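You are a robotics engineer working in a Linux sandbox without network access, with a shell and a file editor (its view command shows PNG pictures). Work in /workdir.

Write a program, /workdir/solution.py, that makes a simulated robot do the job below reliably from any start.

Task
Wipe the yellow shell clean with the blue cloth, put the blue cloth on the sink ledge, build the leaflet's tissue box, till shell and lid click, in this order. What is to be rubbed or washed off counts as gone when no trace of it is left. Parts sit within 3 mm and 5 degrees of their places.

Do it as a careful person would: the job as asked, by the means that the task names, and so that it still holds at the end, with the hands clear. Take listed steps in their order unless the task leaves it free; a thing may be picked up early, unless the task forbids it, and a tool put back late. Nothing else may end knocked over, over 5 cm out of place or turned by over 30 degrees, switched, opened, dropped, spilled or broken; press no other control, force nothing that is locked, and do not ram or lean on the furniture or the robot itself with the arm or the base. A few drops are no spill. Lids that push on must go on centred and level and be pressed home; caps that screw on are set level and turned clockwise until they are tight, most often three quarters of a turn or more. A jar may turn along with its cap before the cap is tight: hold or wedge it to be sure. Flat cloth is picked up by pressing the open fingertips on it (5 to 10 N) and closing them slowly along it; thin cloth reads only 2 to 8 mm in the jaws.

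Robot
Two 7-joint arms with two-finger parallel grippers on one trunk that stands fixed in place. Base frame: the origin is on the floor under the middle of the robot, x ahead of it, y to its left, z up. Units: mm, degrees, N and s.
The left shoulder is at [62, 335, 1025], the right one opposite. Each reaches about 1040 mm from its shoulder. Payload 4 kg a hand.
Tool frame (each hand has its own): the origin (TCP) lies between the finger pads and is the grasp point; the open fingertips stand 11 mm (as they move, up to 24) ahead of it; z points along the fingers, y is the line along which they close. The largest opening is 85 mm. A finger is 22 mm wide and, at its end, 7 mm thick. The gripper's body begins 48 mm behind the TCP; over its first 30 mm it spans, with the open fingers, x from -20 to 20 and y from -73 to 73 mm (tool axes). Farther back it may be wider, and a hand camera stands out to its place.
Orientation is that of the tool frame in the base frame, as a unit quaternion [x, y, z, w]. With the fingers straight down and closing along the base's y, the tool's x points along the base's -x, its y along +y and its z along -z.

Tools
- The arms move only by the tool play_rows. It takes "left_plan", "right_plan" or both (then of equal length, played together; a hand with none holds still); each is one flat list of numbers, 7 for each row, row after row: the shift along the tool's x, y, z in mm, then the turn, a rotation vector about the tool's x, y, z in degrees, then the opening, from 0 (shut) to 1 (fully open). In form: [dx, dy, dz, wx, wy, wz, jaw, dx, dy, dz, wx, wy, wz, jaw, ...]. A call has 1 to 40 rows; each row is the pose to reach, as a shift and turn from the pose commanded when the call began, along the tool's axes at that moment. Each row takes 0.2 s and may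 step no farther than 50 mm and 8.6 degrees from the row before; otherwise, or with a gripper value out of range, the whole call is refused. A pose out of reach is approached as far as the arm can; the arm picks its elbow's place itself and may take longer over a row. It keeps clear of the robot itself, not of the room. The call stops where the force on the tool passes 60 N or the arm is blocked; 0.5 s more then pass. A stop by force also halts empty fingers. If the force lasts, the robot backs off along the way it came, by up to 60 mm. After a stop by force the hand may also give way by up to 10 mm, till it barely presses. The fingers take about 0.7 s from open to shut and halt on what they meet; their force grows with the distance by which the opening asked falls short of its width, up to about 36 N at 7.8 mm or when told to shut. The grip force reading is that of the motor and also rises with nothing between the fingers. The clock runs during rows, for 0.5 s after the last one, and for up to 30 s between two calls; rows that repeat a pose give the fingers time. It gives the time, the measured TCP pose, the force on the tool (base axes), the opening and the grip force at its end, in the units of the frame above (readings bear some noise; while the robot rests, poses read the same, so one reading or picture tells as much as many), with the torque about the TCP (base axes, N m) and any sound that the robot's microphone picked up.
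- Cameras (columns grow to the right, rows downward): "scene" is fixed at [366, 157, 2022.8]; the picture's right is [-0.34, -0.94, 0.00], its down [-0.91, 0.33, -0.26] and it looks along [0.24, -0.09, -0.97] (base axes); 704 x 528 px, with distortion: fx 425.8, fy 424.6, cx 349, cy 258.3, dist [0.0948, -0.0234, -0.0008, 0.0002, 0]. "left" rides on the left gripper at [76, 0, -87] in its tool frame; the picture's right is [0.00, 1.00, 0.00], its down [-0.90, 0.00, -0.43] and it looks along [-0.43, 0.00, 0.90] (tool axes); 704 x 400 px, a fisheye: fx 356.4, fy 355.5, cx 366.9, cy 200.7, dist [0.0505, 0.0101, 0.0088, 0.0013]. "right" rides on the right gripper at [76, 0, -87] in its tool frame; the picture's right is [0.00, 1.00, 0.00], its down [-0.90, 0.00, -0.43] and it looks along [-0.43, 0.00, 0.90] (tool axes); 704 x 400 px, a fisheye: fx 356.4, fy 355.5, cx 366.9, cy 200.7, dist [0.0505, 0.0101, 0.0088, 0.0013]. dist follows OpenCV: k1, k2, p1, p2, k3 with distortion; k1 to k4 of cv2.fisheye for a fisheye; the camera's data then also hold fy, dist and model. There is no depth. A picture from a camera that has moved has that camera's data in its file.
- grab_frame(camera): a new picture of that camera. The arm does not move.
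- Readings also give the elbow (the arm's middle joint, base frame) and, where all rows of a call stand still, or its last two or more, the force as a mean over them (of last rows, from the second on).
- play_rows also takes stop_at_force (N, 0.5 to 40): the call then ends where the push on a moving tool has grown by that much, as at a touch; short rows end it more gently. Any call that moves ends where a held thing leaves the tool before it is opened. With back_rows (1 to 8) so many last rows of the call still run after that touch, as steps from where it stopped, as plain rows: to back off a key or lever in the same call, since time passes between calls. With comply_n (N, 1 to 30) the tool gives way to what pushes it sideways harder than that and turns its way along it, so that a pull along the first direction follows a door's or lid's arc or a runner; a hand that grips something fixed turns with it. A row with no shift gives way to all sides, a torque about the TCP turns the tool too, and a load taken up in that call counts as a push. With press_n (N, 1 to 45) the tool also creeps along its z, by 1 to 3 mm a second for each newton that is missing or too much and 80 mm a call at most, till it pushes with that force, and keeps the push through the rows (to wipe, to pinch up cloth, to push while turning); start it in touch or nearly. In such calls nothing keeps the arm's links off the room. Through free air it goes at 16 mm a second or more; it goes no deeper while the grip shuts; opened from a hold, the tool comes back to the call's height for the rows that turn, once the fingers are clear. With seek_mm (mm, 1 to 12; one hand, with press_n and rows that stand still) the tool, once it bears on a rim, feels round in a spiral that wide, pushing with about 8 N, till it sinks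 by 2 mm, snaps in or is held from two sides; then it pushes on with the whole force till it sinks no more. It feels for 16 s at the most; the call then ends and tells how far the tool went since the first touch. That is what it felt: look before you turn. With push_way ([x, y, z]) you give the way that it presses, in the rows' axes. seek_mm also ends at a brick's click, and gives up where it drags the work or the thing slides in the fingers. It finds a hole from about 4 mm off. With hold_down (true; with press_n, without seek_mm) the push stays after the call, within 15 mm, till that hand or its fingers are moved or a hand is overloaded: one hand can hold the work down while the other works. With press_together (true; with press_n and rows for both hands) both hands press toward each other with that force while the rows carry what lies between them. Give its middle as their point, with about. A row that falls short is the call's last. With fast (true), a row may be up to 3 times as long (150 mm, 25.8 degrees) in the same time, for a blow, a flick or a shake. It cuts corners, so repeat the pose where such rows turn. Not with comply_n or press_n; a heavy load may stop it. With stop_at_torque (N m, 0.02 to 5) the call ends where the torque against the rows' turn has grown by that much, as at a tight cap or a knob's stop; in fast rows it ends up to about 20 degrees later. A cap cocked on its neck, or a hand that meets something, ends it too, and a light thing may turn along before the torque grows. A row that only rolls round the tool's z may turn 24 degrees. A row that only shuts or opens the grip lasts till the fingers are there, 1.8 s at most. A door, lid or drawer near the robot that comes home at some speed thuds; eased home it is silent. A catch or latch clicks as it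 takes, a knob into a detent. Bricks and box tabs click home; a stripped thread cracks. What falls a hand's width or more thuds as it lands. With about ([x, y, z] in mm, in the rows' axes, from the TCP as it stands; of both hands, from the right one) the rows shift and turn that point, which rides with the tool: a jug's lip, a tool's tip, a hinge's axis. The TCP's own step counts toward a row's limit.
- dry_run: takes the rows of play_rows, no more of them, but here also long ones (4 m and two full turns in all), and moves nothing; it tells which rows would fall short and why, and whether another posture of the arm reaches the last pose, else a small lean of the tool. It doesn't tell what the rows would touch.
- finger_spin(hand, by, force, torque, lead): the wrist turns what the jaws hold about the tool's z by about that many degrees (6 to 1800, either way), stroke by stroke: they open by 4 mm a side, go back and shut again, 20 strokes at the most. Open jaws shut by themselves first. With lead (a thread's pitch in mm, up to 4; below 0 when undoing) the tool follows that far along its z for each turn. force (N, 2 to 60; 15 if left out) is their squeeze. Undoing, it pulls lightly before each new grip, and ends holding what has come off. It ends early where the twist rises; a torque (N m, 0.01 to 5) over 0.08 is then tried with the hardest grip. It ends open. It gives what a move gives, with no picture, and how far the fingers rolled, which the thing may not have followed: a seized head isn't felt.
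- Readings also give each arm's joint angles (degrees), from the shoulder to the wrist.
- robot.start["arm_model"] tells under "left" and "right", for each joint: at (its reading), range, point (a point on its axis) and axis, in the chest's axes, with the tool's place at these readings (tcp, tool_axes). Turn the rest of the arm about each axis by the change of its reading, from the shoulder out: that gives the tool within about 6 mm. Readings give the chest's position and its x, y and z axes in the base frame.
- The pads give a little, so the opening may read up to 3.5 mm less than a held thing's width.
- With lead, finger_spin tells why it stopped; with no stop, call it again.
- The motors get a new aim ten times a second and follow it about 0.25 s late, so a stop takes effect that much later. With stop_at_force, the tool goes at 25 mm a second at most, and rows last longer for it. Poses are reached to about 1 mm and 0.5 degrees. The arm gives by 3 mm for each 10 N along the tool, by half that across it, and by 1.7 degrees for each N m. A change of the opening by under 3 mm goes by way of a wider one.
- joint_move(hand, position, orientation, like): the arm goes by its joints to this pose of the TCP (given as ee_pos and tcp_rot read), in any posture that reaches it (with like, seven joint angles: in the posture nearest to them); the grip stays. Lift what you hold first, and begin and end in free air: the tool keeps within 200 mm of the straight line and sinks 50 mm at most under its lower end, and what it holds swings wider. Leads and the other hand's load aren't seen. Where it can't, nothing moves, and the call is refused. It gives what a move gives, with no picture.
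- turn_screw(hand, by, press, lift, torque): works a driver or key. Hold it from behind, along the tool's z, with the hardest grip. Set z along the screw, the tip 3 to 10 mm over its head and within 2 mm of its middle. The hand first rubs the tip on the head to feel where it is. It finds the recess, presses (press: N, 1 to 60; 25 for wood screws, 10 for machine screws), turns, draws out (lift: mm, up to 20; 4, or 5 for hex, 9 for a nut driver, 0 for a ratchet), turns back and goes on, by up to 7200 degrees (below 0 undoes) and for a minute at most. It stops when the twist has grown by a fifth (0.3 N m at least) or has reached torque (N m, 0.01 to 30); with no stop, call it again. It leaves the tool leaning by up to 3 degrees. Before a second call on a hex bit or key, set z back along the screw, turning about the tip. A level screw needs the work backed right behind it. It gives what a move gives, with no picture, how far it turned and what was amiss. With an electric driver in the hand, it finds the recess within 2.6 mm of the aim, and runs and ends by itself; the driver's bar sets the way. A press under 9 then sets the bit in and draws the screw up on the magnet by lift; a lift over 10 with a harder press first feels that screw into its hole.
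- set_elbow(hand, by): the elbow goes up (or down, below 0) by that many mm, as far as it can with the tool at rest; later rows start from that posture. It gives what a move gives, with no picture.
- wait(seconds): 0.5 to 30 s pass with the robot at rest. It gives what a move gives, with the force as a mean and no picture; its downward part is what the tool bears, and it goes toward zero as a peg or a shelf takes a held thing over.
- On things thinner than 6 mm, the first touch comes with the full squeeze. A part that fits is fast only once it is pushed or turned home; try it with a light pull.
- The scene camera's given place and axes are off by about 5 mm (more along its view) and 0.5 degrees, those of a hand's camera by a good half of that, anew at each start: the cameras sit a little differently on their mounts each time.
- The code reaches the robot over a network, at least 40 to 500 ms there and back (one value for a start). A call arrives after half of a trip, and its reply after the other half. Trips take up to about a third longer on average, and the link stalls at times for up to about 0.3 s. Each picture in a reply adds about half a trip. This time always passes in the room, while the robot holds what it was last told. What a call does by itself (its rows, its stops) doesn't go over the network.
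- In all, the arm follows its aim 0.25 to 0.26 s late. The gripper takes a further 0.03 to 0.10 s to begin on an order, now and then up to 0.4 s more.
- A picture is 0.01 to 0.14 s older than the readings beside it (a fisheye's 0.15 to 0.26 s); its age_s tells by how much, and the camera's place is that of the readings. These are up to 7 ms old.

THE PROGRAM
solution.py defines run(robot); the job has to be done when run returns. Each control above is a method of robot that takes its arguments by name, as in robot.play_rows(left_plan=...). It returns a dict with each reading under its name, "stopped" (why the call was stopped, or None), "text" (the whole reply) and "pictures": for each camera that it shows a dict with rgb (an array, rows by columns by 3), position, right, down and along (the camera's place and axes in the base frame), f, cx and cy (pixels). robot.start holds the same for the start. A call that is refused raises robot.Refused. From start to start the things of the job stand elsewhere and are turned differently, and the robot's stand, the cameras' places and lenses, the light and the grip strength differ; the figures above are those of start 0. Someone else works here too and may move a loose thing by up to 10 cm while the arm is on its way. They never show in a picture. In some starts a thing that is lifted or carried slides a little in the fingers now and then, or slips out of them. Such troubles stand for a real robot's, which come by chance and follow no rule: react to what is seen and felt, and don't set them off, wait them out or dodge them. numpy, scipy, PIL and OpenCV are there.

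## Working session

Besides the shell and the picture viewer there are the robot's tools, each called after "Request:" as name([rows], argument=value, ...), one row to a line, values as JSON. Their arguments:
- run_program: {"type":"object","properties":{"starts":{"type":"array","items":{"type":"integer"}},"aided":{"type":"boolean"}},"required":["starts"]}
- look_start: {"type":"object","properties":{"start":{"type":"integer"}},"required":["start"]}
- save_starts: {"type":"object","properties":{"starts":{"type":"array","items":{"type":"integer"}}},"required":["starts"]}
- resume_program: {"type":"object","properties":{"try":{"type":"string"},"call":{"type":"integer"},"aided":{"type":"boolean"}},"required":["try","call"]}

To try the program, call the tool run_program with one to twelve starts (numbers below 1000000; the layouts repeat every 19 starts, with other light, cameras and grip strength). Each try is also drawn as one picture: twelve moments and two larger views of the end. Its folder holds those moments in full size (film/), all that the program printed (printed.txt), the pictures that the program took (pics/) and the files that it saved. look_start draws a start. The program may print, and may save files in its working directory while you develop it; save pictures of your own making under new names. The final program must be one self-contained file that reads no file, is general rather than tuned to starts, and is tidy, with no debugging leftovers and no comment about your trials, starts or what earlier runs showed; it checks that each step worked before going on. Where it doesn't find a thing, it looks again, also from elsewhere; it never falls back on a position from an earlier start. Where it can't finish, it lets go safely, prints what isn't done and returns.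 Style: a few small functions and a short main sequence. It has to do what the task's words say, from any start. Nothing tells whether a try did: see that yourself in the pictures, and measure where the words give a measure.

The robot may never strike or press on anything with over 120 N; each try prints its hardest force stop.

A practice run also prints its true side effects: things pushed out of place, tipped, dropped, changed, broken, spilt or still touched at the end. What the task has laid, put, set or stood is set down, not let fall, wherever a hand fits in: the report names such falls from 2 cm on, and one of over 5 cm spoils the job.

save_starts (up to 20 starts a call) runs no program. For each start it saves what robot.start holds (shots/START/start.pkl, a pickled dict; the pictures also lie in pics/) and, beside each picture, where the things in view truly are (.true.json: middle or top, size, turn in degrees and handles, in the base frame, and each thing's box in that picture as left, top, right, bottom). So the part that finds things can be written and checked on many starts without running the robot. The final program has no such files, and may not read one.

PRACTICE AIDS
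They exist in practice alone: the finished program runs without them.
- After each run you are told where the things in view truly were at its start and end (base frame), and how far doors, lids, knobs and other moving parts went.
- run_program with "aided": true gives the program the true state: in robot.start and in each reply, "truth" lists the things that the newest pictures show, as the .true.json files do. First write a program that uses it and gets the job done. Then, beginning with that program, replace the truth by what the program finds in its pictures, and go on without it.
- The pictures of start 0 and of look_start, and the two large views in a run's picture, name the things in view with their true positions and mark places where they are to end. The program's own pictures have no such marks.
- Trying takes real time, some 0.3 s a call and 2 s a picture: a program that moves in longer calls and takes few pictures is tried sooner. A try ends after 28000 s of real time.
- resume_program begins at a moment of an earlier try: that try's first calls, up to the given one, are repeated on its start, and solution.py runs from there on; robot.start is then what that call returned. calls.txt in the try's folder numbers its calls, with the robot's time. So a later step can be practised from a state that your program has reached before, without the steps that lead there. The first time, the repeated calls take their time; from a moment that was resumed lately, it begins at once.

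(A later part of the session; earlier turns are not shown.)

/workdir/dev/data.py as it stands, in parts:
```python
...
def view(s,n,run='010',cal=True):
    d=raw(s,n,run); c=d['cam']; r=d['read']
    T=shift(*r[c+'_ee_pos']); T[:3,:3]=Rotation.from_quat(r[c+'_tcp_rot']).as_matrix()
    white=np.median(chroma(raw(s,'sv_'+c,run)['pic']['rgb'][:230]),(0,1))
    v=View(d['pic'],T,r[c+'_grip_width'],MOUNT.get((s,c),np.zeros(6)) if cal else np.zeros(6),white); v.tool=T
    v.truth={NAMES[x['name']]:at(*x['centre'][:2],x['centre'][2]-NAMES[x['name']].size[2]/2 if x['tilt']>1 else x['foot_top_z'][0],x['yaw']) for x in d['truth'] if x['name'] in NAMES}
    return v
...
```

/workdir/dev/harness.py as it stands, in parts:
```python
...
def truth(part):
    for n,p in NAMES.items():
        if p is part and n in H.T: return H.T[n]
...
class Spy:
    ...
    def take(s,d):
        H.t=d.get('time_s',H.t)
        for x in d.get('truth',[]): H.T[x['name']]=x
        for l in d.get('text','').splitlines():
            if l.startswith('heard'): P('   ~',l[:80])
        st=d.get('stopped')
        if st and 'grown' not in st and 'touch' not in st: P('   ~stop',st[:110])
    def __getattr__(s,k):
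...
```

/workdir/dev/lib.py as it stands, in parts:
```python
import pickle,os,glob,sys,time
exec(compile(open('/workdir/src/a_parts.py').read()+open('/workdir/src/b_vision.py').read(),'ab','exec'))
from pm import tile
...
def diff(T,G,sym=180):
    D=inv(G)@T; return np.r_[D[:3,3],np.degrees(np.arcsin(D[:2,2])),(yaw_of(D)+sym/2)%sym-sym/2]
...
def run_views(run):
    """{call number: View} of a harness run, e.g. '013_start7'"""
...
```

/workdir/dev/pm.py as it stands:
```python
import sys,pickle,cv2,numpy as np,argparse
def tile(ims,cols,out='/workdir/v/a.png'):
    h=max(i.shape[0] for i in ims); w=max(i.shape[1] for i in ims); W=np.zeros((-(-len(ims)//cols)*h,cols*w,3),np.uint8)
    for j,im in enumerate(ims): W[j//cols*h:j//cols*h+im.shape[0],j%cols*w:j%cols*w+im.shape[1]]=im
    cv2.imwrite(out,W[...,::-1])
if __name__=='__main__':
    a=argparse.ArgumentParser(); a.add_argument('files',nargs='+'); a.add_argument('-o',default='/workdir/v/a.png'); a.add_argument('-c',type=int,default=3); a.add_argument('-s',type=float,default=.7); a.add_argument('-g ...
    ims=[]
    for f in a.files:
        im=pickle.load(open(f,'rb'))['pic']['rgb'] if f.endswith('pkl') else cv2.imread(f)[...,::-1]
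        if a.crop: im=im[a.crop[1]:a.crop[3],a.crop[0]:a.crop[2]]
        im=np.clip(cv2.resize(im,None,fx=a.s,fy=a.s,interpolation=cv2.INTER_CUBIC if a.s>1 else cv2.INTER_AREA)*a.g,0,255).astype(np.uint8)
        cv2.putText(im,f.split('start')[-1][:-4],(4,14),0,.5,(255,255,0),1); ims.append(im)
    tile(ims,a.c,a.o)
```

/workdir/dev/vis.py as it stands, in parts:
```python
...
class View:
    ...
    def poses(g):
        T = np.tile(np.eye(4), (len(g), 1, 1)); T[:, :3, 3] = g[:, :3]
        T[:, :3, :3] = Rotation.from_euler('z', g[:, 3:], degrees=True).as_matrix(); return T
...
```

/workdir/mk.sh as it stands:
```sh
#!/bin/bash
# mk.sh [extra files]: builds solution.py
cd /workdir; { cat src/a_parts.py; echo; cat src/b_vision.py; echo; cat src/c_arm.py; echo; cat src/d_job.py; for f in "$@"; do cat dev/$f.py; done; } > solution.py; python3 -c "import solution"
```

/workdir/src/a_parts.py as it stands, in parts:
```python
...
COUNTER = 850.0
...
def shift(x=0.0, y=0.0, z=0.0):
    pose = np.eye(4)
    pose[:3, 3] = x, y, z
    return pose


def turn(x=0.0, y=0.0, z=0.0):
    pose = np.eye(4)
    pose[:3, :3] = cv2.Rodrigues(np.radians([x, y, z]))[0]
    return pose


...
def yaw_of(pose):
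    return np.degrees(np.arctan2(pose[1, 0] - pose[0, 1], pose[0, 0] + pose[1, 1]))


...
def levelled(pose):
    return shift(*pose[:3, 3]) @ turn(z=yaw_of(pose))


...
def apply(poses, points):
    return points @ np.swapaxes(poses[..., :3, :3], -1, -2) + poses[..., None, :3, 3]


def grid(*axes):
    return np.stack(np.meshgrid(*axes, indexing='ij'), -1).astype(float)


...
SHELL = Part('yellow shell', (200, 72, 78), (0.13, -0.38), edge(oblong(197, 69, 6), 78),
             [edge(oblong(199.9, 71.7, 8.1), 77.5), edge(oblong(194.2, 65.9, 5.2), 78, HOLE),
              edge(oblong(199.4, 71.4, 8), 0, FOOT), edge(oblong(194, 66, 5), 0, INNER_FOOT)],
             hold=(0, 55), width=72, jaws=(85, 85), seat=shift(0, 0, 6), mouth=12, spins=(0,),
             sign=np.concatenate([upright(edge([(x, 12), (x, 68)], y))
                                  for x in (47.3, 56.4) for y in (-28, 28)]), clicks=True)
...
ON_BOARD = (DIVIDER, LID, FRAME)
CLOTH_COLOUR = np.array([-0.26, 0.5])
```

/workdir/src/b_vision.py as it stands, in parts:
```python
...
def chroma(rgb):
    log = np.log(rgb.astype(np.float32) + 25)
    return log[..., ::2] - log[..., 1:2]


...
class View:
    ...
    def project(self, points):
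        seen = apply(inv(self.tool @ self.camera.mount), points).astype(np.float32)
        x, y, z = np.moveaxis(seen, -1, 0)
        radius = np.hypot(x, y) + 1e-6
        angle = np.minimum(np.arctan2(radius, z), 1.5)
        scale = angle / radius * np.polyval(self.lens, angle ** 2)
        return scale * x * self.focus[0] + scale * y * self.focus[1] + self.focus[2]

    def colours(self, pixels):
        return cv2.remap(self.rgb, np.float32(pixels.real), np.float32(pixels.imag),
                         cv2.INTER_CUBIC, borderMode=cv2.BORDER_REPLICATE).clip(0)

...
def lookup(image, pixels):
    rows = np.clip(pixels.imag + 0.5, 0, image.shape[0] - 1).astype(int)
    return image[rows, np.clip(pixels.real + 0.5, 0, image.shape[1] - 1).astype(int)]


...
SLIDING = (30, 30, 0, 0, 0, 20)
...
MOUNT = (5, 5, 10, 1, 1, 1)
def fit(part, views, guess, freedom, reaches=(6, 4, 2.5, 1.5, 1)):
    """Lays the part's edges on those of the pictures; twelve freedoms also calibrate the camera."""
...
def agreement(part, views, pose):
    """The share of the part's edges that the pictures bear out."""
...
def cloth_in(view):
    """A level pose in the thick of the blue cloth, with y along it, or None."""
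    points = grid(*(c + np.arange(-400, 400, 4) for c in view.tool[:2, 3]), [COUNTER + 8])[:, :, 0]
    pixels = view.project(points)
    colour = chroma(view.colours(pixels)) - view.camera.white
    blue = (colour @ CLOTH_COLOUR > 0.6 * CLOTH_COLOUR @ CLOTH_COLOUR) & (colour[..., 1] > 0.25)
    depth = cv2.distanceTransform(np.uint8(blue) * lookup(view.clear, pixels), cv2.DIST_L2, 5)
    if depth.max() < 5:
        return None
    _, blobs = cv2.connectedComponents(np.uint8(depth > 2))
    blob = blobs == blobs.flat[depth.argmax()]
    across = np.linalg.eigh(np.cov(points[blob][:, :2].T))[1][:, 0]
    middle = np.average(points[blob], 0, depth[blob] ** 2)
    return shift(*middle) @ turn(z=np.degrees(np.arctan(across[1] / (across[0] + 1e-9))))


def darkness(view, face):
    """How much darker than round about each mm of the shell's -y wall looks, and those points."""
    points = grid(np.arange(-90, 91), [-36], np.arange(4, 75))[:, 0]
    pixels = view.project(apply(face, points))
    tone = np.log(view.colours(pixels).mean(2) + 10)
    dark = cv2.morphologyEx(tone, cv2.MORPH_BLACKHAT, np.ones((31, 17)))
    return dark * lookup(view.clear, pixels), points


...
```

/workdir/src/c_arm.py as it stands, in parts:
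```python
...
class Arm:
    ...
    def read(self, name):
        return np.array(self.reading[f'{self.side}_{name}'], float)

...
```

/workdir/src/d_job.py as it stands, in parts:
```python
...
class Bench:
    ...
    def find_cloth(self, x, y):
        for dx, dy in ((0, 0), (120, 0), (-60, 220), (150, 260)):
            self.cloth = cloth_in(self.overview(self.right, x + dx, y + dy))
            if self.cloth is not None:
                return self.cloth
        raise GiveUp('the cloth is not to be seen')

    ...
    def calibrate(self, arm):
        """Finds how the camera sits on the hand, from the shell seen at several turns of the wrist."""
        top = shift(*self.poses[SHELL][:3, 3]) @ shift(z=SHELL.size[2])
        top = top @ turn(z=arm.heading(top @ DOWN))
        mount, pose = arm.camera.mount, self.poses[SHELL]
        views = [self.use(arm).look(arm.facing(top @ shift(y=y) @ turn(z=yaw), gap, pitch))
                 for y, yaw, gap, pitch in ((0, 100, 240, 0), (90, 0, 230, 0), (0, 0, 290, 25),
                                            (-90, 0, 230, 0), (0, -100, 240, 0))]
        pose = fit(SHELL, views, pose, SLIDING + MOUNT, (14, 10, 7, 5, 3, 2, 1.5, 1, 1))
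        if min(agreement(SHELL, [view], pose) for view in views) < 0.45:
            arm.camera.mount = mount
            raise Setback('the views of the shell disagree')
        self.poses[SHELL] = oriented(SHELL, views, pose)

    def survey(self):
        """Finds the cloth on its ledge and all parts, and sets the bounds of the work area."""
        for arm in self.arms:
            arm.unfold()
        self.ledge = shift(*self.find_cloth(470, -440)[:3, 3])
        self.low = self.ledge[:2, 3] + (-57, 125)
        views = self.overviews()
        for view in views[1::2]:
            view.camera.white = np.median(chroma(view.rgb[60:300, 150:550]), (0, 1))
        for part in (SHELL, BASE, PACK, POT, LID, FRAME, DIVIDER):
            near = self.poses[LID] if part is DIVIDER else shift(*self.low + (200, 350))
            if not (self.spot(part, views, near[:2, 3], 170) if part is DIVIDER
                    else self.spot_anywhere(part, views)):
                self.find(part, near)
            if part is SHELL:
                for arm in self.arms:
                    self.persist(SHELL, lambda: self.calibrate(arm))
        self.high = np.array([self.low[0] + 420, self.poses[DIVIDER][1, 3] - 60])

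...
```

View /workdir/v/a.png

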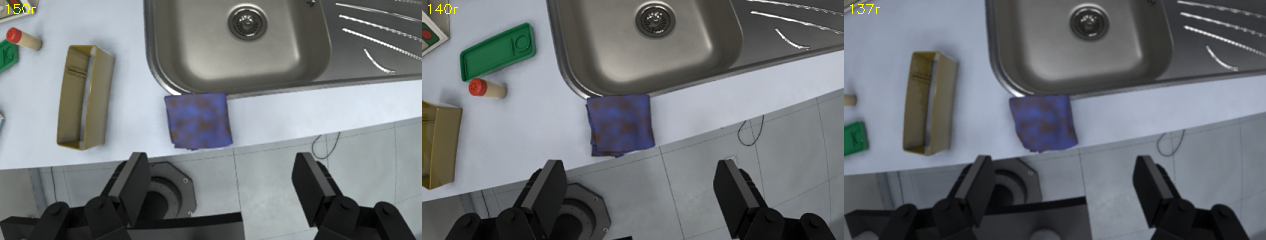

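```bash
cd /workdir; python3 - <<'EOF'
s=open('src/b_vision.py').read()
a=s.index("    colour = chroma(view.colours(pixels)) - view.camera.white\n    blue"); b=s.index("    if depth.max() < 5")
s=s[:a]+'''    blue = (chroma(view.colours(pixels)) - view.camera.white)[..., 1] * lookup(view.clear, pixels)
    blue = cv2.GaussianBlur(np.float32(blue), (0, 0), 2)
    depth = cv2.distanceTransform(np.uint8(blue > max(blue.max() / 2, 0.12)), cv2.DIST_L2, 5)
'''+s[b:]
open('src/b_vision.py','w').write(s)
s=open('src/a_parts.py').read(); s=s.replace("CLOTH_COLOUR = np.array([-0.26, 0.5])\n",""); open('src/a_parts.py','w').write(s)
EOF
cd dev; cat > u3.py <<'EOF'
from lib import *
for run,ns,mk in (('013_start7',(21,24,27,30,33),(75,78,81,84)),('013_start16',(21,24,27,30,33),None),('013_start1',(21,24,27,30,33),(73,76,79,82)),('013_start1',(37,40,43,46,49),None),('013_start12',(37,40,43,46,49),(52,55,58,61))):
    V=run_views(run); vs=[V[n] for n in ns]; C=vs[0].camera; C.mount=C.given
    for v in vs: v.camera=C
    T=vs[0].poses[SHELL].copy(); T[2,3]=850
    T=fit(SHELL,vs,T,SLIDING+MOUNT,(14,10,7,5,3,2,1.5,1,1)); print(run,vs[0].side,diff(T,vs[0].truth[SHELL]).round(1),[round(float(agreement(SHELL,[v],T)),2) for v in vs],(inv(C.given)@C.mount)[:3,3].round(1))
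for s in (7,1,12,16):
    V=run_views('013_start%d'%s); N=list(V)
    for n in [5]+(N[-5:-2] if s!=16 else []):
        v=V[n]; c=cloth_in(v); print(s,n,None if c is None else (c[:2,3].round(),round(yaw_of(c))),v.things['blue cloth']['centre'])
ims=[]
for run,mk in (('013_start7',(75,78,81,84)),('013_start1',(73,76,79,82)),('013_start12',(52,55,58,61))):
    V=run_views(run)
    for k in (0,1):
        vs=[V[n] for n in mk[2*k:2*k+2]]; face=fit(SHELL,vs,vs[0].truth[SHELL]@turn(z=180*k),SLIDING); maps=[]
        for v in vs:
            d,pts=darkness(v,face); im=np.clip(v.colours(v.project(apply(face,pts)))*2,0,255).astype(np.uint8); ims.append(im); maps.append(d)
        ims+=[np.dstack([np.clip(m*600,0,255).astype(np.uint8)]*3) for m in (maps[0],maps[1],np.min(maps,0))]
tile([cv2.resize(np.rot90(i).copy(),None,fx=1.4,fy=1.4) for i in ims],5)
EOF
python3 u3.py
```

```text
013_start7 left [ 0.2 -0.   0.   0.   0.  -0.5] [0.78, 0.83, 0.87, 0.77, 0.87] [-0.9  1.8  3.7]
013_start16 left [-0.6 -0.3  0.   0.   0.   0.5] [0.87, 0.77, 0.8, 0.82, 0.73] [ 0.8  2.7 -0. ]
013_start1 left [-0.1 -0.2  0.   0.   0.  -0.2] [0.78, 0.77, 0.8, 0.84, 0.66] [-2.3 -0.1 -7.7]
013_start1 right [-0.1  0.1  0.   0.   0.  -0.3] [0.89, 0.79, 0.83, 0.82, 0.84] [ 0.6 -2.6  6.5]
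013_start12 right [-0.5  0.3  0.   0.   0.   0. ] [0.82, 0.7, 0.74, 0.78, 0.75] [ 0.4 -2.2 -3.8]
7 5 (array([ 445., -402.]), -1) [444.0, -403.0, 856.0]
7 125 (array([ 444., -402.]), -1) [444.0, -403.0, 856.0]
7 150 (array([ 446., -391.]), -22) [448.0, -395.0, 869.0]
7 153 (array([ 439., -394.]), -16) [448.0, -395.0, 869.0]
1 5 (array([ 492., -548.]), -2) [494.0, -553.0, 856.0]
1 115 (array([ 491., -550.]), 0) [494.0, -553.0, 856.0]
1 140 (array([ 496., -541.]), -31) [495.0, -548.0, 867.0]
1 143 (array([ 487., -543.]), -33) [495.0, -548.0, 867.0]
12 5 (array([ 394., -401.]), -1) [394.0, -403.0, 856.0]
12 109 (array([ 394., -401.]), -1) [394.0, -403.0, 856.0]
12 137 (array([ 395., -394.]), -33) [396.0, -398.0, 869.0]
12 140 (array([ 389., -397.]), -44) [396.0, -398.0, 869.0]
16 5 (array([ 443., -364.]), -8) [444.0, -353.0, 856.0]
```

View /workdir/v/a.png

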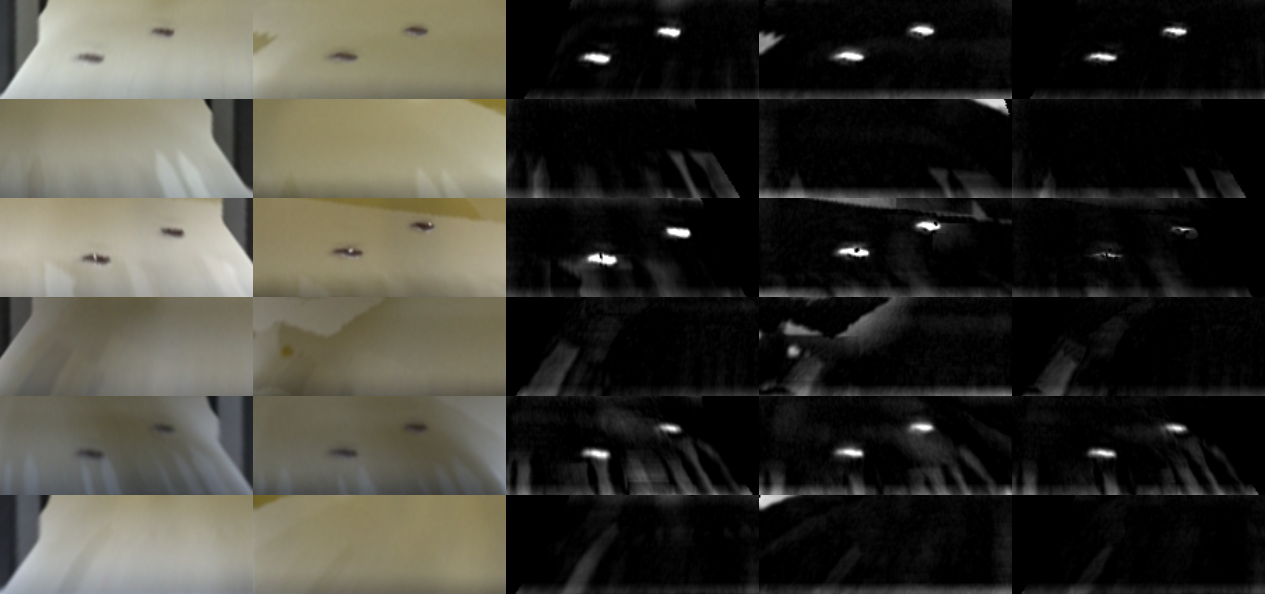

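```bash
cd /workdir; python3 - <<'EOF'
s=open('src/b_vision.py').read()
a=s.index("def darkness")
s=s[:a]+'''def darkness(view, points):
    """How much darker than round about, both across and upward, each point of a grid looks."""
    pixels = view.project(points)
    tone = cv2.blur(np.log(view.colours(pixels).mean(2) + 10), (1, 7))
    dark = np.min([cv2.morphologyEx(tone, cv2.MORPH_BLACKHAT, np.ones(size)) for size in ((35, 1), (1, 17))], 0)
    return cv2.dilate(dark * lookup(view.clear, pixels), np.ones((3, 3)))


def marks_in(views, face):
    """The points of the shell's -y wall that are dark from every side, unlike its reflections."""
    points = grid(np.arange(-88, 89), [-36], np.arange(7, 73))[:, 0]
    return points[np.min([darkness(view, apply(face, points)) for view in views], 0) > 0.08]
'''
open('src/b_vision.py','w').write(s)
s=open('src/d_job.py').read()
s=s.replace('''        mount, pose = arm.camera.mount, self.poses[SHELL]
''','''        mount, pose = arm.camera.mount, shift(z=COUNTER - self.poses[SHELL][2, 3]) @ levelled(self.poses[SHELL])
''')
open('src/d_job.py','w').write(s)
EOF
cd dev; cat > u4.py <<'EOF'
from lib import *
ims=[]
for run,mk in (('013_start7',(75,78,81,84)),('013_start1',(73,76,79,82)),('013_start12',(52,55,58,61))):
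    V=run_views(run)
    for k in (0,1):
        vs=[V[n] for n in mk[2*k:2*k+2]]; face=fit(SHELL,vs,vs[0].truth[SHELL]@turn(z=180*k),SLIDING); pts=apply(face,grid(np.arange(-88, 89), [-36], np.arange(7, 73))[:, 0])
        maps=[darkness(v,pts) for v in vs]; m=np.min(maps,0); q=marks_in(vs,face)
        print(run,k,m.max().round(3),len(q),[q[q[:,0]*s>0].mean(0).round() for s in(-1,1)] if len(q) else '')
EOF
python3 u4.py
```

```text
013_start7 0 0.589 307 [array([-26., -36.,  34.]), array([ 26., -36.,  52.])]
013_start7 1 0.061 0 
013_start1 0 0.593 132 [array([-22., -36.,  34.]), array([ 31., -36.,  53.])]
013_start1 1 0.076 0 
013_start12 0 0.424 271 [array([-29., -36.,  31.]), array([ 26., -36.,  51.])]
013_start12 1 0.058 0 
```

```bash
cd /workdir; sed -i 's/for view in views\], 0) > 0.08\]/for view in views], 0) > 0.11]/' src/b_vision.py; python3 - <<'EOF'
s=open('src/d_job.py').read()
a='''        self.ledge = shift(*self.find_cloth(470, -440)[:3, 3])
        self.low = self.ledge[:2, 3] + (-57, 125)
'''
assert a in s
s=s.replace(a,'''        self.ledge = shift(*self.find_cloth(470, -440)[:3, 3]) @ shift(-4, -30)
        self.low = self.ledge[:2, 3] + (-53, 155)
''')
open('src/d_job.py','w').write(s)
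EOF
./mk.sh harness
```

```text
(no output)
```

Request:
run_program(starts=[7,12,16,0,6,9,14,13], aided=true)

```text
start 7: the program ran to its end; ended at 304 s after 159 calls; force stops 0; side effects: none; picture: runs/014_start7/film.png
truly, at the start (base frame, mm): blue cloth middle [444.0, -403.0, 856.0], its own corners [[395.0, -290.0, 851.0], [397.0, -308.0, 860.0], [411.0, -293.0, 857.0], [409.0, -298.0, 855.0]], 27% lying open; yellow shell middle [552.0, -34.0, 889.0], turned 41.0 degrees; sink ledge top [437.0, -435.0, 850.0], turned -90.0 degrees; green box base middle [692.0, 187.0, 859.0], turned -80.0 degrees; slim tissue pack middle [493.0, 213.0, 876.0], turned 139.0 degrees; steel press frame middle [460.0, 490.0, 880.0], turned -90.0 degrees; green divider middle [515.0, 363.0, 894.0], turned -90.0 degrees; toothpick pot middle [698.0, 5.0, 897.0], turned -110.0 degrees; quilted lid middle [558.0, 490.0, 879.0], turned -90.0 degrees; pine parts board middle [560.0, 455.0, 861.0], turned -90.0 degrees
truly, at the end (base frame, mm): blue cloth middle [443.0, -431.0, 867.0], its own corners [[391.0, -356.0, 859.0], [390.0, -380.0, 866.0], [401.0, -363.0, 864.0], [398.0, -367.0, 862.0]], 16% lying open; yellow shell middle [526.0, -168.0, 889.0], turned -29.0 degrees; sink ledge top [437.0, -435.0, 850.0], turned -90.0 degrees; green box base middle [692.0, 187.0, 859.0], turned -80.0 degrees; slim tissue pack middle [493.0, 213.0, 876.0], turned 139.0 degrees; steel press frame middle [460.0, 490.0, 880.0], turned -90.0 degrees; green divider middle [515.0, 363.0, 894.0], turned -90.0 degrees; toothpick pot middle [698.0, 5.0, 897.0], turned -110.0 degrees; quilted lid middle [558.0, 490.0, 879.0], turned -90.0 degrees; pine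 parts board middle [560.0, 455.0, 861.0], turned -90.0 degrees
truly, parts that move: towel dispenser cover turns from 0 (shut) to 80 (open) degrees: 0 at the start, 0 to 0 on the way, 0 at the end
Stopped: the cloth is not to be seen. Not done: putting the cloth on the ledge, building the box.

start 12: the program ran to its end; ended at 942 s after 559 calls; force stops 0; side effects: none; picture: runs/014_start12/film.png
truly, at the start (base frame, mm): blue cloth middle [394.0, -403.0, 856.0], its own corners [[345.0, -290.0, 851.0], [347.0, -308.0, 860.0], [361.0, -293.0, 857.0], [359.0, -298.0, 855.0]], 27% lying open; yellow shell middle [512.0, -93.0, 889.0], turned 143.0 degrees; sink ledge top [387.0, -435.0, 850.0], turned -90.0 degrees; green box base middle [429.0, 189.0, 859.0], turned -85.0 degrees; slim tissue pack middle [616.0, 297.0, 881.0], turned 138.0 degrees; steel press frame middle [410.0, 490.0, 880.0], turned -90.0 degrees; green divider middle [465.0, 363.0, 894.0], turned -90.0 degrees; toothpick pot middle [539.0, 129.0, 897.0], turned -17.0 degrees; quilted lid middle [508.0, 490.0, 879.0], turned -90.0 degrees; pine parts board middle [510.0, 455.0, 861.0], turned -90.0 degrees
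truly, at the end (base frame, mm): blue cloth middle [393.0, -427.0, 867.0], its own corners [[353.0, -359.0, 851.0], [350.0, -377.0, 892.0], [357.0, -361.0, 872.0], [354.0, -362.0, 870.0]], 15% lying open; yellow shell middle [455.0, 14.0, 895.0], turned 165.0 degrees; sink ledge top [387.0, -435.0, 850.0], turned -90.0 degrees; green box base middle [455.0, 14.0, 859.0], turned 165.0 degrees; slim tissue pack middle [479.0, 8.0, 882.0], turned 165.0 degrees; steel press frame middle [481.0, 6.0, 916.0], turned 165.0 degrees; green divider middle [405.0, 28.0, 891.0], turned 165.0 degrees; toothpick pot middle [382.0, 34.0, 903.0], turned 41.0 degrees; quilted lid middle [508.0, 490.0, 879.0], turned -90.0 degrees; pine parts board middle [510.0, 455.0, 861.0], turned -90.0 degrees; sponge middle [705.0, 495.0, 866.0]; sink plug middle [660.0, 630.0, 873.0], turned -90.0 degrees
truly, parts that move: towel dispenser cover turns from 0 (shut) to 80 (open) degrees: 0 at the start, 0 to 0 on the way, 0 at the end; soap pump slides from 0 (shut) to 14 (open) mm: -0 at the start, -0 to -0 on the way, -0 at the end
yellow shell: it is not where it was; trying again
toothpick pot: it is not in its place; trying again
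toothpick pot: the fingers met something; trying again
toothpick pot: the fingers met something; trying again
toothpick pot: the fingers met something; trying again
toothpick pot: the fingers met something; trying again
toothpick pot: the fingers met something; trying again
Stopped: the toothpick pot could not be handled. Not done: building the box.

start 16: the program ran to its end; ended at 455 s after 195 calls; force stops 0; side effects: none; picture: runs/014_start16/film.png
truly, at the start (base frame, mm): blue cloth middle [444.0, -353.0, 856.0], its own corners [[395.0, -240.0, 851.0], [397.0, -258.0, 860.0], [411.0, -243.0, 857.0], [409.0, -248.0, 855.0]], 27% lying open; yellow shell middle [566.0, -107.0, 889.0], turned 85.0 degrees; sink ledge top [437.0, -385.0, 850.0], turned -90.0 degrees; green box base middle [617.0, 170.0, 859.0], turned 142.0 degrees; slim tissue pack middle [646.0, 536.0, 884.0], turned -85.0 degrees; steel press frame middle [447.0, 518.0, 880.0], turned -85.0 degrees; green divider middle [513.0, 397.0, 894.0], turned -85.0 degrees; toothpick pot middle [435.0, 104.0, 897.0], turned -118.0 degrees; quilted lid middle [544.0, 527.0, 879.0], turned -85.0 degrees; pine parts board middle [549.0, 492.0, 861.0], turned -85.0 degrees
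truly, at the end (base frame, mm): blue cloth middle [438.0, -431.0, 862.0], its own corners [[396.0, -345.0, 857.0], [394.0, -348.0, 874.0], [401.0, -331.0, 860.0], [403.0, -345.0, 857.0]], 23% lying open; yellow shell middle [523.0, -159.0, 889.0], turned -15.0 degrees; sink ledge top [437.0, -385.0, 850.0], turned -90.0 degrees; green box base middle [617.0, 170.0, 859.0], turned 142.0 degrees; slim tissue pack middle [646.0, 536.0, 884.0], turned -85.0 degrees; steel press frame middle [447.0, 518.0, 880.0], turned -85.0 degrees; green divider middle [513.0, 397.0, 894.0], turned -85.0 degrees; toothpick pot middle [435.0, 104.0, 897.0], turned -118.0 degrees; quilted lid middle [544.0, 527.0, 879.0], turned -85.0 degrees; pine parts board middle [549.0, 492.0, 861.0], turned -85.0 degrees
truly, parts that move: towel dispenser cover turns from 0 (shut) to 80 (open) degrees: 0 at the start, 0 to 0 on the way, 0 at the end
yellow shell: it is not where it was; trying again
Stopped: the cloth is not to be seen. Not done: putting the cloth on the ledge, building the box.

start 0: the program ran to its end; ended at 417 s after 194 calls; force stops 0; side effects: none; picture: runs/014_start0/film.png
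truly, at the start (base frame, mm): blue cloth middle [544.0, -503.0, 856.0], its own corners [[495.0, -390.0, 851.0], [497.0, -408.0, 860.0], [511.0, -393.0, 857.0], [509.0, -398.0, 855.0]], 27% lying open; yellow shell middle [713.0, -266.0, 889.0], turned -162.0 degrees; sink ledge top [537.0, -535.0, 850.0], turned -90.0 degrees; green box base middle [759.0, -96.0, 859.0], turned 157.0 degrees; slim tissue pack middle [676.0, 114.0, 876.0], turned -15.0 degrees; steel press frame middle [550.0, 381.0, 880.0], turned -89.0 degrees; green divider middle [607.0, 255.0, 894.0], turned -89.0 degrees; toothpick pot middle [555.0, -155.0, 897.0], turned -89.0 degrees; quilted lid middle [648.0, 383.0, 879.0], turned -89.0 degrees; pine parts board middle [650.0, 348.0, 861.0], turned -89.0 degrees
truly, at the end (base frame, mm): blue cloth middle [541.0, -521.0, 868.0], its own corners [[493.0, -449.0, 865.0], [503.0, -471.0, 884.0], [514.0, -457.0, 876.0], [505.0, -461.0, 878.0]], 16% lying open; yellow shell middle [687.0, -258.0, 889.0], turned -29.0 degrees; sink ledge top [537.0, -535.0, 850.0], turned -90.0 degrees; green box base middle [759.0, -96.0, 859.0], turned 157.0 degrees; slim tissue pack middle [676.0, 114.0, 876.0], turned -15.0 degrees; steel press frame middle [550.0, 381.0, 880.0], turned -89.0 degrees; green divider middle [607.0, 255.0, 894.0], turned -89.0 degrees; toothpick pot middle [555.0, -155.0, 897.0], turned -89.0 degrees; quilted lid middle [648.0, 383.0, 879.0], turned -89.0 degrees; pine parts board middle [650.0, 348.0, 861.0], turned -89.0 degrees
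truly, parts that move: towel dispenser cover turns from 0 (shut) to 80 (open) degrees: 0 at the start, 0 to 0 on the way, 0 at the end; tap spout turns from 0 (shut) to 100 (open) degrees: 0 at the start, 0 to 0 on the way, 0 at the end
yellow shell: it is not where it was; trying again
Stopped: the cloth is not to be seen. Not done: putting the cloth on the ledge, building the box.

start 6: the program ran to its end; ended at 310 s after 159 calls; force stops 0; side effects: none; picture: runs/014_start6/film.png
truly, at the start (base frame, mm): blue cloth middle [594.0, -553.0, 856.0], its own corners [[545.0, -440.0, 851.0], [547.0, -458.0, 860.0], [561.0, -443.0, 857.0], [559.0, -448.0, 855.0]], 27% lying open; yellow shell middle [671.0, -224.0, 889.0], turned -164.0 degrees; sink ledge top [587.0, -585.0, 850.0], turned -90.0 degrees; green box base middle [733.0, 55.0, 859.0], turned 162.0 degrees; slim tissue pack middle [810.0, 340.0, 884.0], turned -90.0 degrees; steel press frame middle [610.0, 340.0, 880.0], turned -90.0 degrees; green divider middle [665.0, 213.0, 894.0], turned -90.0 degrees; toothpick pot middle [665.0, -357.0, 897.0], turned -80.0 degrees; quilted lid middle [708.0, 340.0, 879.0], turned -90.0 degrees
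truly, at the end (base frame, mm): blue cloth middle [592.0, -571.0, 867.0], its own corners [[553.0, -494.0, 854.0], [549.0, -515.0, 874.0], [561.0, -503.0, 863.0], [559.0, -506.0, 862.0]], 16% lying open; yellow shell middle [660.0, -121.0, 889.0], turned -45.0 degrees; sink ledge top [587.0, -585.0, 850.0], turned -90.0 degrees; green box base middle [733.0, 55.0, 859.0], turned 162.0 degrees; slim tissue pack middle [810.0, 340.0, 884.0], turned -90.0 degrees; steel press frame middle [610.0, 340.0, 880.0], turned -90.0 degrees; green divider middle [665.0, 213.0, 894.0], turned -90.0 degrees; toothpick pot middle [665.0, -357.0, 897.0], turned -80.0 degrees; quilted lid middle [708.0, 340.0, 879.0], turned -90.0 degrees; pine parts board middle [710.0, 305.0, 861.0], turned -90.0 degrees
Stopped: the cloth is not to be seen. Not done: putting the cloth on the ledge, building the box.

start 9: the program ran to its end; ended at 1545 s after 1014 calls; force stops 0; side effects: none; picture: runs/014_start9/film.png
truly, at the start (base frame, mm): blue cloth middle [394.0, -403.0, 856.0], its own corners [[345.0, -290.0, 851.0], [347.0, -308.0, 860.0], [361.0, -293.0, 857.0], [359.0, -298.0, 855.0]], 27% lying open; yellow shell middle [493.0, -109.0, 889.0], turned -75.0 degrees; sink ledge top [387.0, -435.0, 850.0], turned -90.0 degrees; green box base middle [511.0, 101.0, 859.0], turned -173.0 degrees; slim tissue pack middle [457.0, 253.0, 876.0], turned 76.0 degrees; steel press frame middle [410.0, 490.0, 880.0], turned -90.0 degrees; green divider middle [465.0, 363.0, 894.0], turned -90.0 degrees; toothpick pot middle [623.0, -159.0, 897.0], turned -17.0 degrees; quilted lid middle [508.0, 490.0, 879.0], turned -90.0 degrees
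truly, at the end (base frame, mm): blue cloth middle [402.0, -457.0, 868.0], its own corners [[330.0, -430.0, 860.0], [346.0, -443.0, 900.0], [342.0, -426.0, 879.0], [340.0, -428.0, 877.0]], 15% lying open; yellow shell middle [460.0, -214.0, 889.0], turned 0.0 degrees; sink ledge top [387.0, -435.0, 850.0], turned -90.0 degrees; green box base middle [475.0, 21.0, 859.0], turned -165.0 degrees; slim tissue pack middle [501.0, 20.0, 882.0], turned 15.0 degrees; steel press frame middle [495.0, 37.0, 916.0], turned -166.0 degrees; green divider middle [465.0, 363.0, 894.0], turned -90.0 degrees; toothpick pot middle [623.0, -159.0, 897.0], turned -17.0 degrees; quilted lid middle [508.0, 490.0, 879.0], turned -90.0 degrees; pine parts board middle [510.0, 455.0, 861.0], turned -90.0 degrees; sponge middle [705.0, 495.0, 866.0]; sink plug middle [660.0, 630.0, 873.0], turned -90.0 degrees
tissue pack: it slipped out of the fingers; trying again
steel frame: it would not go in; trying again
steel frame: it slipped out of the fingers; trying again
steel frame: it slipped out of the fingers; trying again
yellow shell: it would not go in; trying again
yellow shell: it would not go in; trying again
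yellow shell: it would not go in; trying again
yellow shell: it would not go in; trying again
yellow shell: it would not go in; trying again
yellow shell: it would not go in; trying again
Stopped: the yellow shell could not be handled. Not done: building the box.

start 14: the program ran to its end; ended at 475 s after 258 calls; force stops 1, the hardest at 60 N; side effects: none; picture: runs/014_start14/film.png
truly, at the start (base frame, mm): blue cloth middle [444.0, -553.0, 856.0], its own corners [[395.0, -440.0, 851.0], [397.0, -458.0, 860.0], [411.0, -443.0, 857.0], [409.0, -448.0, 855.0]], 27% lying open; yellow shell middle [514.0, -117.0, 889.0], turned 100.0 degrees; sink ledge top [437.0, -585.0, 850.0], turned -90.0 degrees; green box base middle [690.0, -37.0, 859.0], turned 111.0 degrees; slim tissue pack middle [675.0, 143.0, 882.0], turned 17.0 degrees; steel press frame middle [440.0, 315.0, 880.0], turned -90.0 degrees; green divider middle [495.0, 188.0, 894.0], turned -90.0 degrees; toothpick pot middle [474.0, -346.0, 897.0], turned -176.0 degrees; quilted lid middle [538.0, 315.0, 879.0], turned -90.0 degrees; pine parts board middle [540.0, 280.0, 861.0], turned -90.0 degrees
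truly, at the end (base frame, mm): blue cloth middle [443.0, -598.0, 869.0], its own corners [[397.0, -537.0, 889.0], [379.0, -573.0, 887.0], [397.0, -554.0, 891.0], [399.0, -554.0, 888.0]], 15% lying open; yellow shell middle [511.0, -74.0, 889.0], turned 30.0 degrees; sink ledge top [437.0, -585.0, 850.0], turned -90.0 degrees; green box base middle [690.0, -37.0, 859.0], turned 111.0 degrees; slim tissue pack middle [675.0, 143.0, 882.0], turned 17.0 degrees; steel press frame middle [440.0, 315.0, 880.0], turned -90.0 degrees; green divider middle [495.0, 188.0, 894.0], turned -90.0 degrees; toothpick pot middle [474.0, -346.0, 897.0], turned -176.0 degrees; quilted lid middle [538.0, 315.0, 879.0], turned -90.0 degrees; sink plug middle [710.0, 480.0, 873.0], turned -90.0 degrees; pine parts board middle [540.0, 280.0, 861.0], turned -90.0 degrees; dish brush middle [715.0, 665.0, 870.0], turned -85.0 degrees
truly, parts that move: towel dispenser cover turns from 0 (shut) to 80 (open) degrees: 0 at the start, 0 to 0 on the way, 0 at the end
yellow shell: the arm did not get there; trying again
blue cloth: the arm did not get there; trying again
blue cloth: the arm did not get there; trying again
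blue cloth: the arm did not get there; trying again
blue cloth: the arm did not get there; trying again
blue cloth: the arm did not get there; trying again
Stopped: the cloth would not stay on the ledge. Not done: putting the cloth on the ledge, building the box.

start 13: the program ran to its end; ended at 315 s after 168 calls; force stops 0; side effects: none; picture: runs/014_start13/film.png
truly, at the start (base frame, mm): blue cloth middle [544.0, -403.0, 856.0], its own corners [[495.0, -290.0, 851.0], [497.0, -308.0, 860.0], [511.0, -293.0, 857.0], [509.0, -298.0, 855.0]], 27% lying open; yellow shell middle [539.0, 66.0, 889.0], turned 88.0 degrees; sink ledge top [537.0, -435.0, 850.0], turned -90.0 degrees; green box base middle [705.0, 62.0, 859.0], turned 43.0 degrees; slim tissue pack middle [804.0, 308.0, 881.0], turned 118.0 degrees; steel press frame middle [542.0, 465.0, 880.0], turned -90.0 degrees; green divider middle [596.0, 338.0, 894.0], turned -90.0 degrees; toothpick pot middle [709.0, -119.0, 897.0], turned -28.0 degrees; quilted lid middle [640.0, 465.0, 879.0], turned -90.0 degrees; pine parts board middle [641.0, 430.0, 861.0], turned -90.0 degrees
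truly, at the end (base frame, mm): blue cloth middle [543.0, -423.0, 869.0], its own corners [[504.0, -348.0, 851.0], [499.0, -364.0, 874.0], [513.0, -352.0, 864.0], [509.0, -356.0, 859.0]], 16% lying open; yellow shell middle [610.0, -198.0, 889.0], turned -14.0 degrees; sink ledge top [537.0, -435.0, 850.0], turned -90.0 degrees; green box base middle [705.0, 62.0, 859.0], turned 43.0 degrees; slim tissue pack middle [804.0, 308.0, 881.0], turned 118.0 degrees; steel press frame middle [542.0, 465.0, 880.0], turned -90.0 degrees; green divider middle [596.0, 338.0, 894.0], turned -90.0 degrees; toothpick pot middle [709.0, -119.0, 897.0], turned -28.0 degrees; quilted lid middle [640.0, 465.0, 879.0], turned -90.0 degrees; pine parts board middle [641.0, 430.0, 861.0], turned -90.0 degrees
truly, parts that move: towel dispenser cover turns from 0 (shut) to 80 (open) degrees: 0 at the start, 0 to 0 on the way, 0 at the end
Stopped: the cloth is not to be seen. Not done: putting the cloth on the ledge, building the box.
```

```bash
cd /workdir; sed -i "s/if st and 'grown' not in st and 'touch' not in st/if st and 'as much as was asked' not in st/" dev/harness.py; cat > lg.sh <<'EOF'
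#!/bin/bash
# lg.sh run from to : log lines between two sim times
awk -v a=${2:-0} -v b=${3:-99999} '$1+0>=a && $1+0<=b' /workdir/runs/$1/log.txt | grep -v "as much as was\|END\|= spot .* True" | sed 's/  */ /g; s/\[ /[/g; s/ \]/]/g' | cut -c1-${4:-125}
EOF
chmod +x lg.sh; ./lg.sh 014_start12 100 760; grep -h wall runs/014*/log.txt
```

```text
 116.9 #61 = marks spin 0 n 169 (array([-33., 31.]), array([36., 54.]))
 116.9 #61 present (0,0,0|0)
 116.9 #61 bring shell (473,-171,850|15)
 128.1 #67 = locate shell err [-0.4 0.2 0.5] yaw -0.1 tilt 0.0/0 ag [0.87, 0.82]
 147.2 #80 = grasp R w 71.8 lean 0
 155.4 #84 = in_hand err [0.8 -0.3 1.6] yaw 0.5 tilt 0.4/0 change [0.3 0.1 -0.8] ag 0.82
 159.9 #86 = feel touch (473,-171,905|15) short 13.7 F [-0.2 -1.1 -0.3]
 178.6 #96 = locate shell err [-0.5 -0.2 0.2] yaw 0.0 tilt 0.0/0 ag [0.88, 0.93]
 189.4 #103 = grasp L w 2.7 lean 0
 199.3 #109 = feel touch (393,-403,878|-1) short 25.7 F [-0.7 0.1 1.4]
 211.1 #111 = take_cloth w 9.6
 211.1 #111 rub (473,-171,850|15) arr169
 221.9 #114 = feel touch (494,-246,901|105) short 26.3 F [0. -3. 0.2]
 256.2 #122 lay_cloth
 267.8 #125 = feel touch (392,-468,892|0) short 10.0 F [0. -1.4 2.3]
 275.8 #131 = find_cloth (391,-423,858|-17) true [393.0, -427.0, 867.0]
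 290.3 #143 = marks spin 0 n 0 
 293.7 #146 = find_cloth (414,-381,858|90) true [393.0, -427.0, 867.0]
 293.7 #146 place_base
 293.7 #146 bring base (473,9,850|165)
 304.7 #152 = locate base err [-0.2 0.5 1.1] yaw -0.3 tilt 0.0/0 ag [0.9, 0.9]
 318.5 #162 = grasp R w 4.2 lean 0
 324.7 #164 = in_hand err [-0.2 -0.2 1.9] yaw -0.1 tilt 0.4/1 change [0. 0. 0.] ag 0.9
 328.9 #166 = feel touch (462,-28,882|-15) short 12.9 F [-0.4 -0.2 1.8]
 348.5 #176 = locate base err [-0.4 -0.4 0.5] yaw 0.1 tilt 0.0/0 ag [0.9, 0.93]
 348.5 #176 fit_in pack
 355.1 #182 = inspect L err [-0.6 -0.3 0.] yaw 0.2 tilt 0.0/0 ag 0.95
 365.1 #188 = locate pack err [1. -1.5 0.9] yaw -0.1 tilt 4.8/5 ag [0.95, 0.93]
 374.0 #194 = grasp L w 56.5 lean 5
 381.0 #198 = in_hand err [0. 0.1 0.8] yaw -0.1 tilt 0.2/0 change [0.2 -0.2 -0.1] ag 0.91
 391.3 #203 = feel touch (496,2,895|-15) short 3.8 F [0.7 0.8 0.1]
 391.3 #203 = insert True true off seat [-1.4 -0.4 0.] yaw 0 tilt 0
 400.6 #212 = inspect L err [-0.3 -0.4 0.] yaw 0.1 tilt 0.0/0 ag 0.94
 400.6 #212 = seated True ag 0.95 true off seat [-1.4 -0.4 0.] yaw 0 tilt 0
 400.6 #212 fit_in frame
 406.7 #218 = inspect L err [-0.3 -0.4 0.] yaw 0.2 tilt 0.0/0 ag 0.92
 418.5 #224 = locate frame err [-0.1 -0.2 0.2] yaw 0.1 tilt 0.0/0 ag [0.93, 0.86]
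 435.5 #236 = grasp L w 55.6 lean 0
 443.4 #240 = in_hand err [0.1 0.3 2.3] yaw 0.4 tilt 0.5/0 change [0. 0.1 -1.6] ag 0.81
 452.5 #246 = feel touch (495,3,927|-15) short 5.9 F [0.1 0.5 -0.5]
 454.9 #249 = in_hand err [-0.6 0.4 1.6] yaw 0.1 tilt 0.3/1 change [0.3 0.1 -0.2] ag 0.77
 461.6 #254 = feel touch (494,4,927|-15) short 6.2 F [0.9 -0.9 0.4]
 464.0 #257 = in_hand err [-0.8 -0. 0.7] yaw 0.1 tilt 2.0/1 change [0.2 0.1 1.5] ag 0.78
 475.1 #265 = feel touch (496,2,928|-15) short 5.3 F [-0.3 -0.4 -0.3]
 475.1 #265 = insert True true off seat [-1.7 0.5 1.5] yaw 0 tilt 2
 484.4 #274 = inspect L err [-0.7 -0.4 0.] yaw 0.2 tilt 0.0/0 ag 0.84
 484.4 #274 = seated True ag 0.85 true off seat [-0.7 0.8 0.] yaw 0 tilt 0
 484.4 #274 fit_in shell
 490.4 #280 = inspect L err [-0.4 -0.4 0.] yaw 0.1 tilt 0.0/0 ag 0.91
 499.7 #286 !! Setback locate it is not where it was
 499.7 #286 let_go
 499.7 #286 find shell (473,-171,850|15)
 513.1 #293 fit_in shell
 520.9 #299 = inspect R err [-0.7 -0.5 0.] yaw 0.1 tilt 0.0/0 ag 0.88
 531.8 #305 = locate shell err [-0. -0.3 1.] yaw 0.3 tilt 0.0/0 ag [0.82, 0.84]
 549.9 #317 = grasp R w 72.1 lean 0
 558.5 #321 = in_hand err [1.1 -0.1 1.9] yaw 0.1 tilt 0.1/0 change [0.2 -0.1 -0.4] ag 0.89
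 573.1 #329 ~ heard: snap
 573.1 #329 = feel touch (474,9,912|165) short 4.8 F [-0.6 0.4 -1.6]
 573.1 #329 = insert True true off seat [0. 0. 0.] yaw 0 tilt 0
 576.6 #332 fit_in divider
 590.4 #339 = inspect L err [-0.2 -0.4 0.] yaw 0.3 tilt 0.0/0 ag 0.81
 600.9 #345 = locate divider err [0.1 0. -0.4] yaw 0.3 tilt 0.0/0 ag [0.84, 0.84]
 616.3 #356 = grasp L w 2.7 lean 0
 622.2 #358 = in_hand err [1.4 0. 0.1] yaw 0.2 tilt 0.2/0 change [0. 0. 0.] ag 0.84
 630.2 #362 = insert True true off seat [-1.5 -0.4 8.] yaw 0 tilt 1
 639.5 #368 = feel touch (421,24,950|-105) short 5.4 F [0.4 0.4 1.2]
 641.1 #369 = press 6 z 949.1 F [-0.3 1.8 7.]
 643.9 #371 = height_of -1.2
 643.9 #371 = seated True ag 0.84 true off seat [-0.6 -0.1 0.] yaw 0 tilt 0
 643.9 #371 fit_in pot
 651.1 #377 = inspect L err [-0.3 -0.5 0.] yaw 0.1 tilt 0.0/0 ag 0.81
 659.7 #383 = locate pot err [0.6 -0.4 0.7] yaw 0.0 tilt 0.0/0 ag [0.8, 0.85]
 665.5 #387 = grasp L w 34.2 lean 0
 671.8 #391 = in_hand err [-0.1 -0.4 1.] yaw 0.0 tilt 0.5/0 change [0.1 0. 0.4] ag 0.82
 687.8 #400 = feel touch (400,30,943|-15) short 3.9 F [-0.1 0.9 -0.1]
 687.8 #400 = insert True true off seat [0.4 -1.4 0.] yaw 62 tilt 1
 696.9 #409 = inspect L err [-19.1 -0.8 0.] yaw 0.2 tilt 0.0/0 ag 0.64
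 696.9 #409 = seated False ag 0.35 true off seat [0.2 -0.4 0.] yaw 56 tilt 0
 696.9 #409 !! Setback fit_in it is not in its place
 696.9 #409 let_go
 696.9 #409 find pot (400,29,856|165)
 703.2 #415 fit_in pot
 716.8 #422 = inspect R err [-19.8 -0.7 0.] yaw 0.2 tilt 0.0/0 ag 0.62
 728.3 #428 = locate pot err [0.4 0.2 1.1] yaw 0.0 tilt 0.0/0 ag [0.75, 0.73]
 734.4 #432 = feel touch (382,34,955|31) short 13.0 F [0.2 0.1 1.5]
 734.4 #432 !! Setback grasp the fingers met something
 734.4 #432 let_go
 737.8 #435 find pot (382,34,955|31)
 750.3 #442 fit_in pot
 757.8 #448 = inspect L err [-18.8 -0.5 0.] yaw 0.4 tilt 0.0/0 ag 0.64
 417.1 #194  wall 1011.8148975372314 cpu 24.147917081
 942.0 #559  wall 1700.2589728832245 cpu 35.042453748
 314.9 #168  wall 956.4533128738403 cpu 20.252566111
 474.6 #258  wall 1260.3952882289886 cpu 24.673582635
 454.9 #195  wall 1062.782454252243 cpu 23.417452433
 310.4 #159  wall 916.1477963924408 cpu 20.542965846
 303.7 #159  wall 851.1069586277008 cpu 20.208477901
1545.3 #1014  wall 2561.9605479240417 cpu 50.82893003
```

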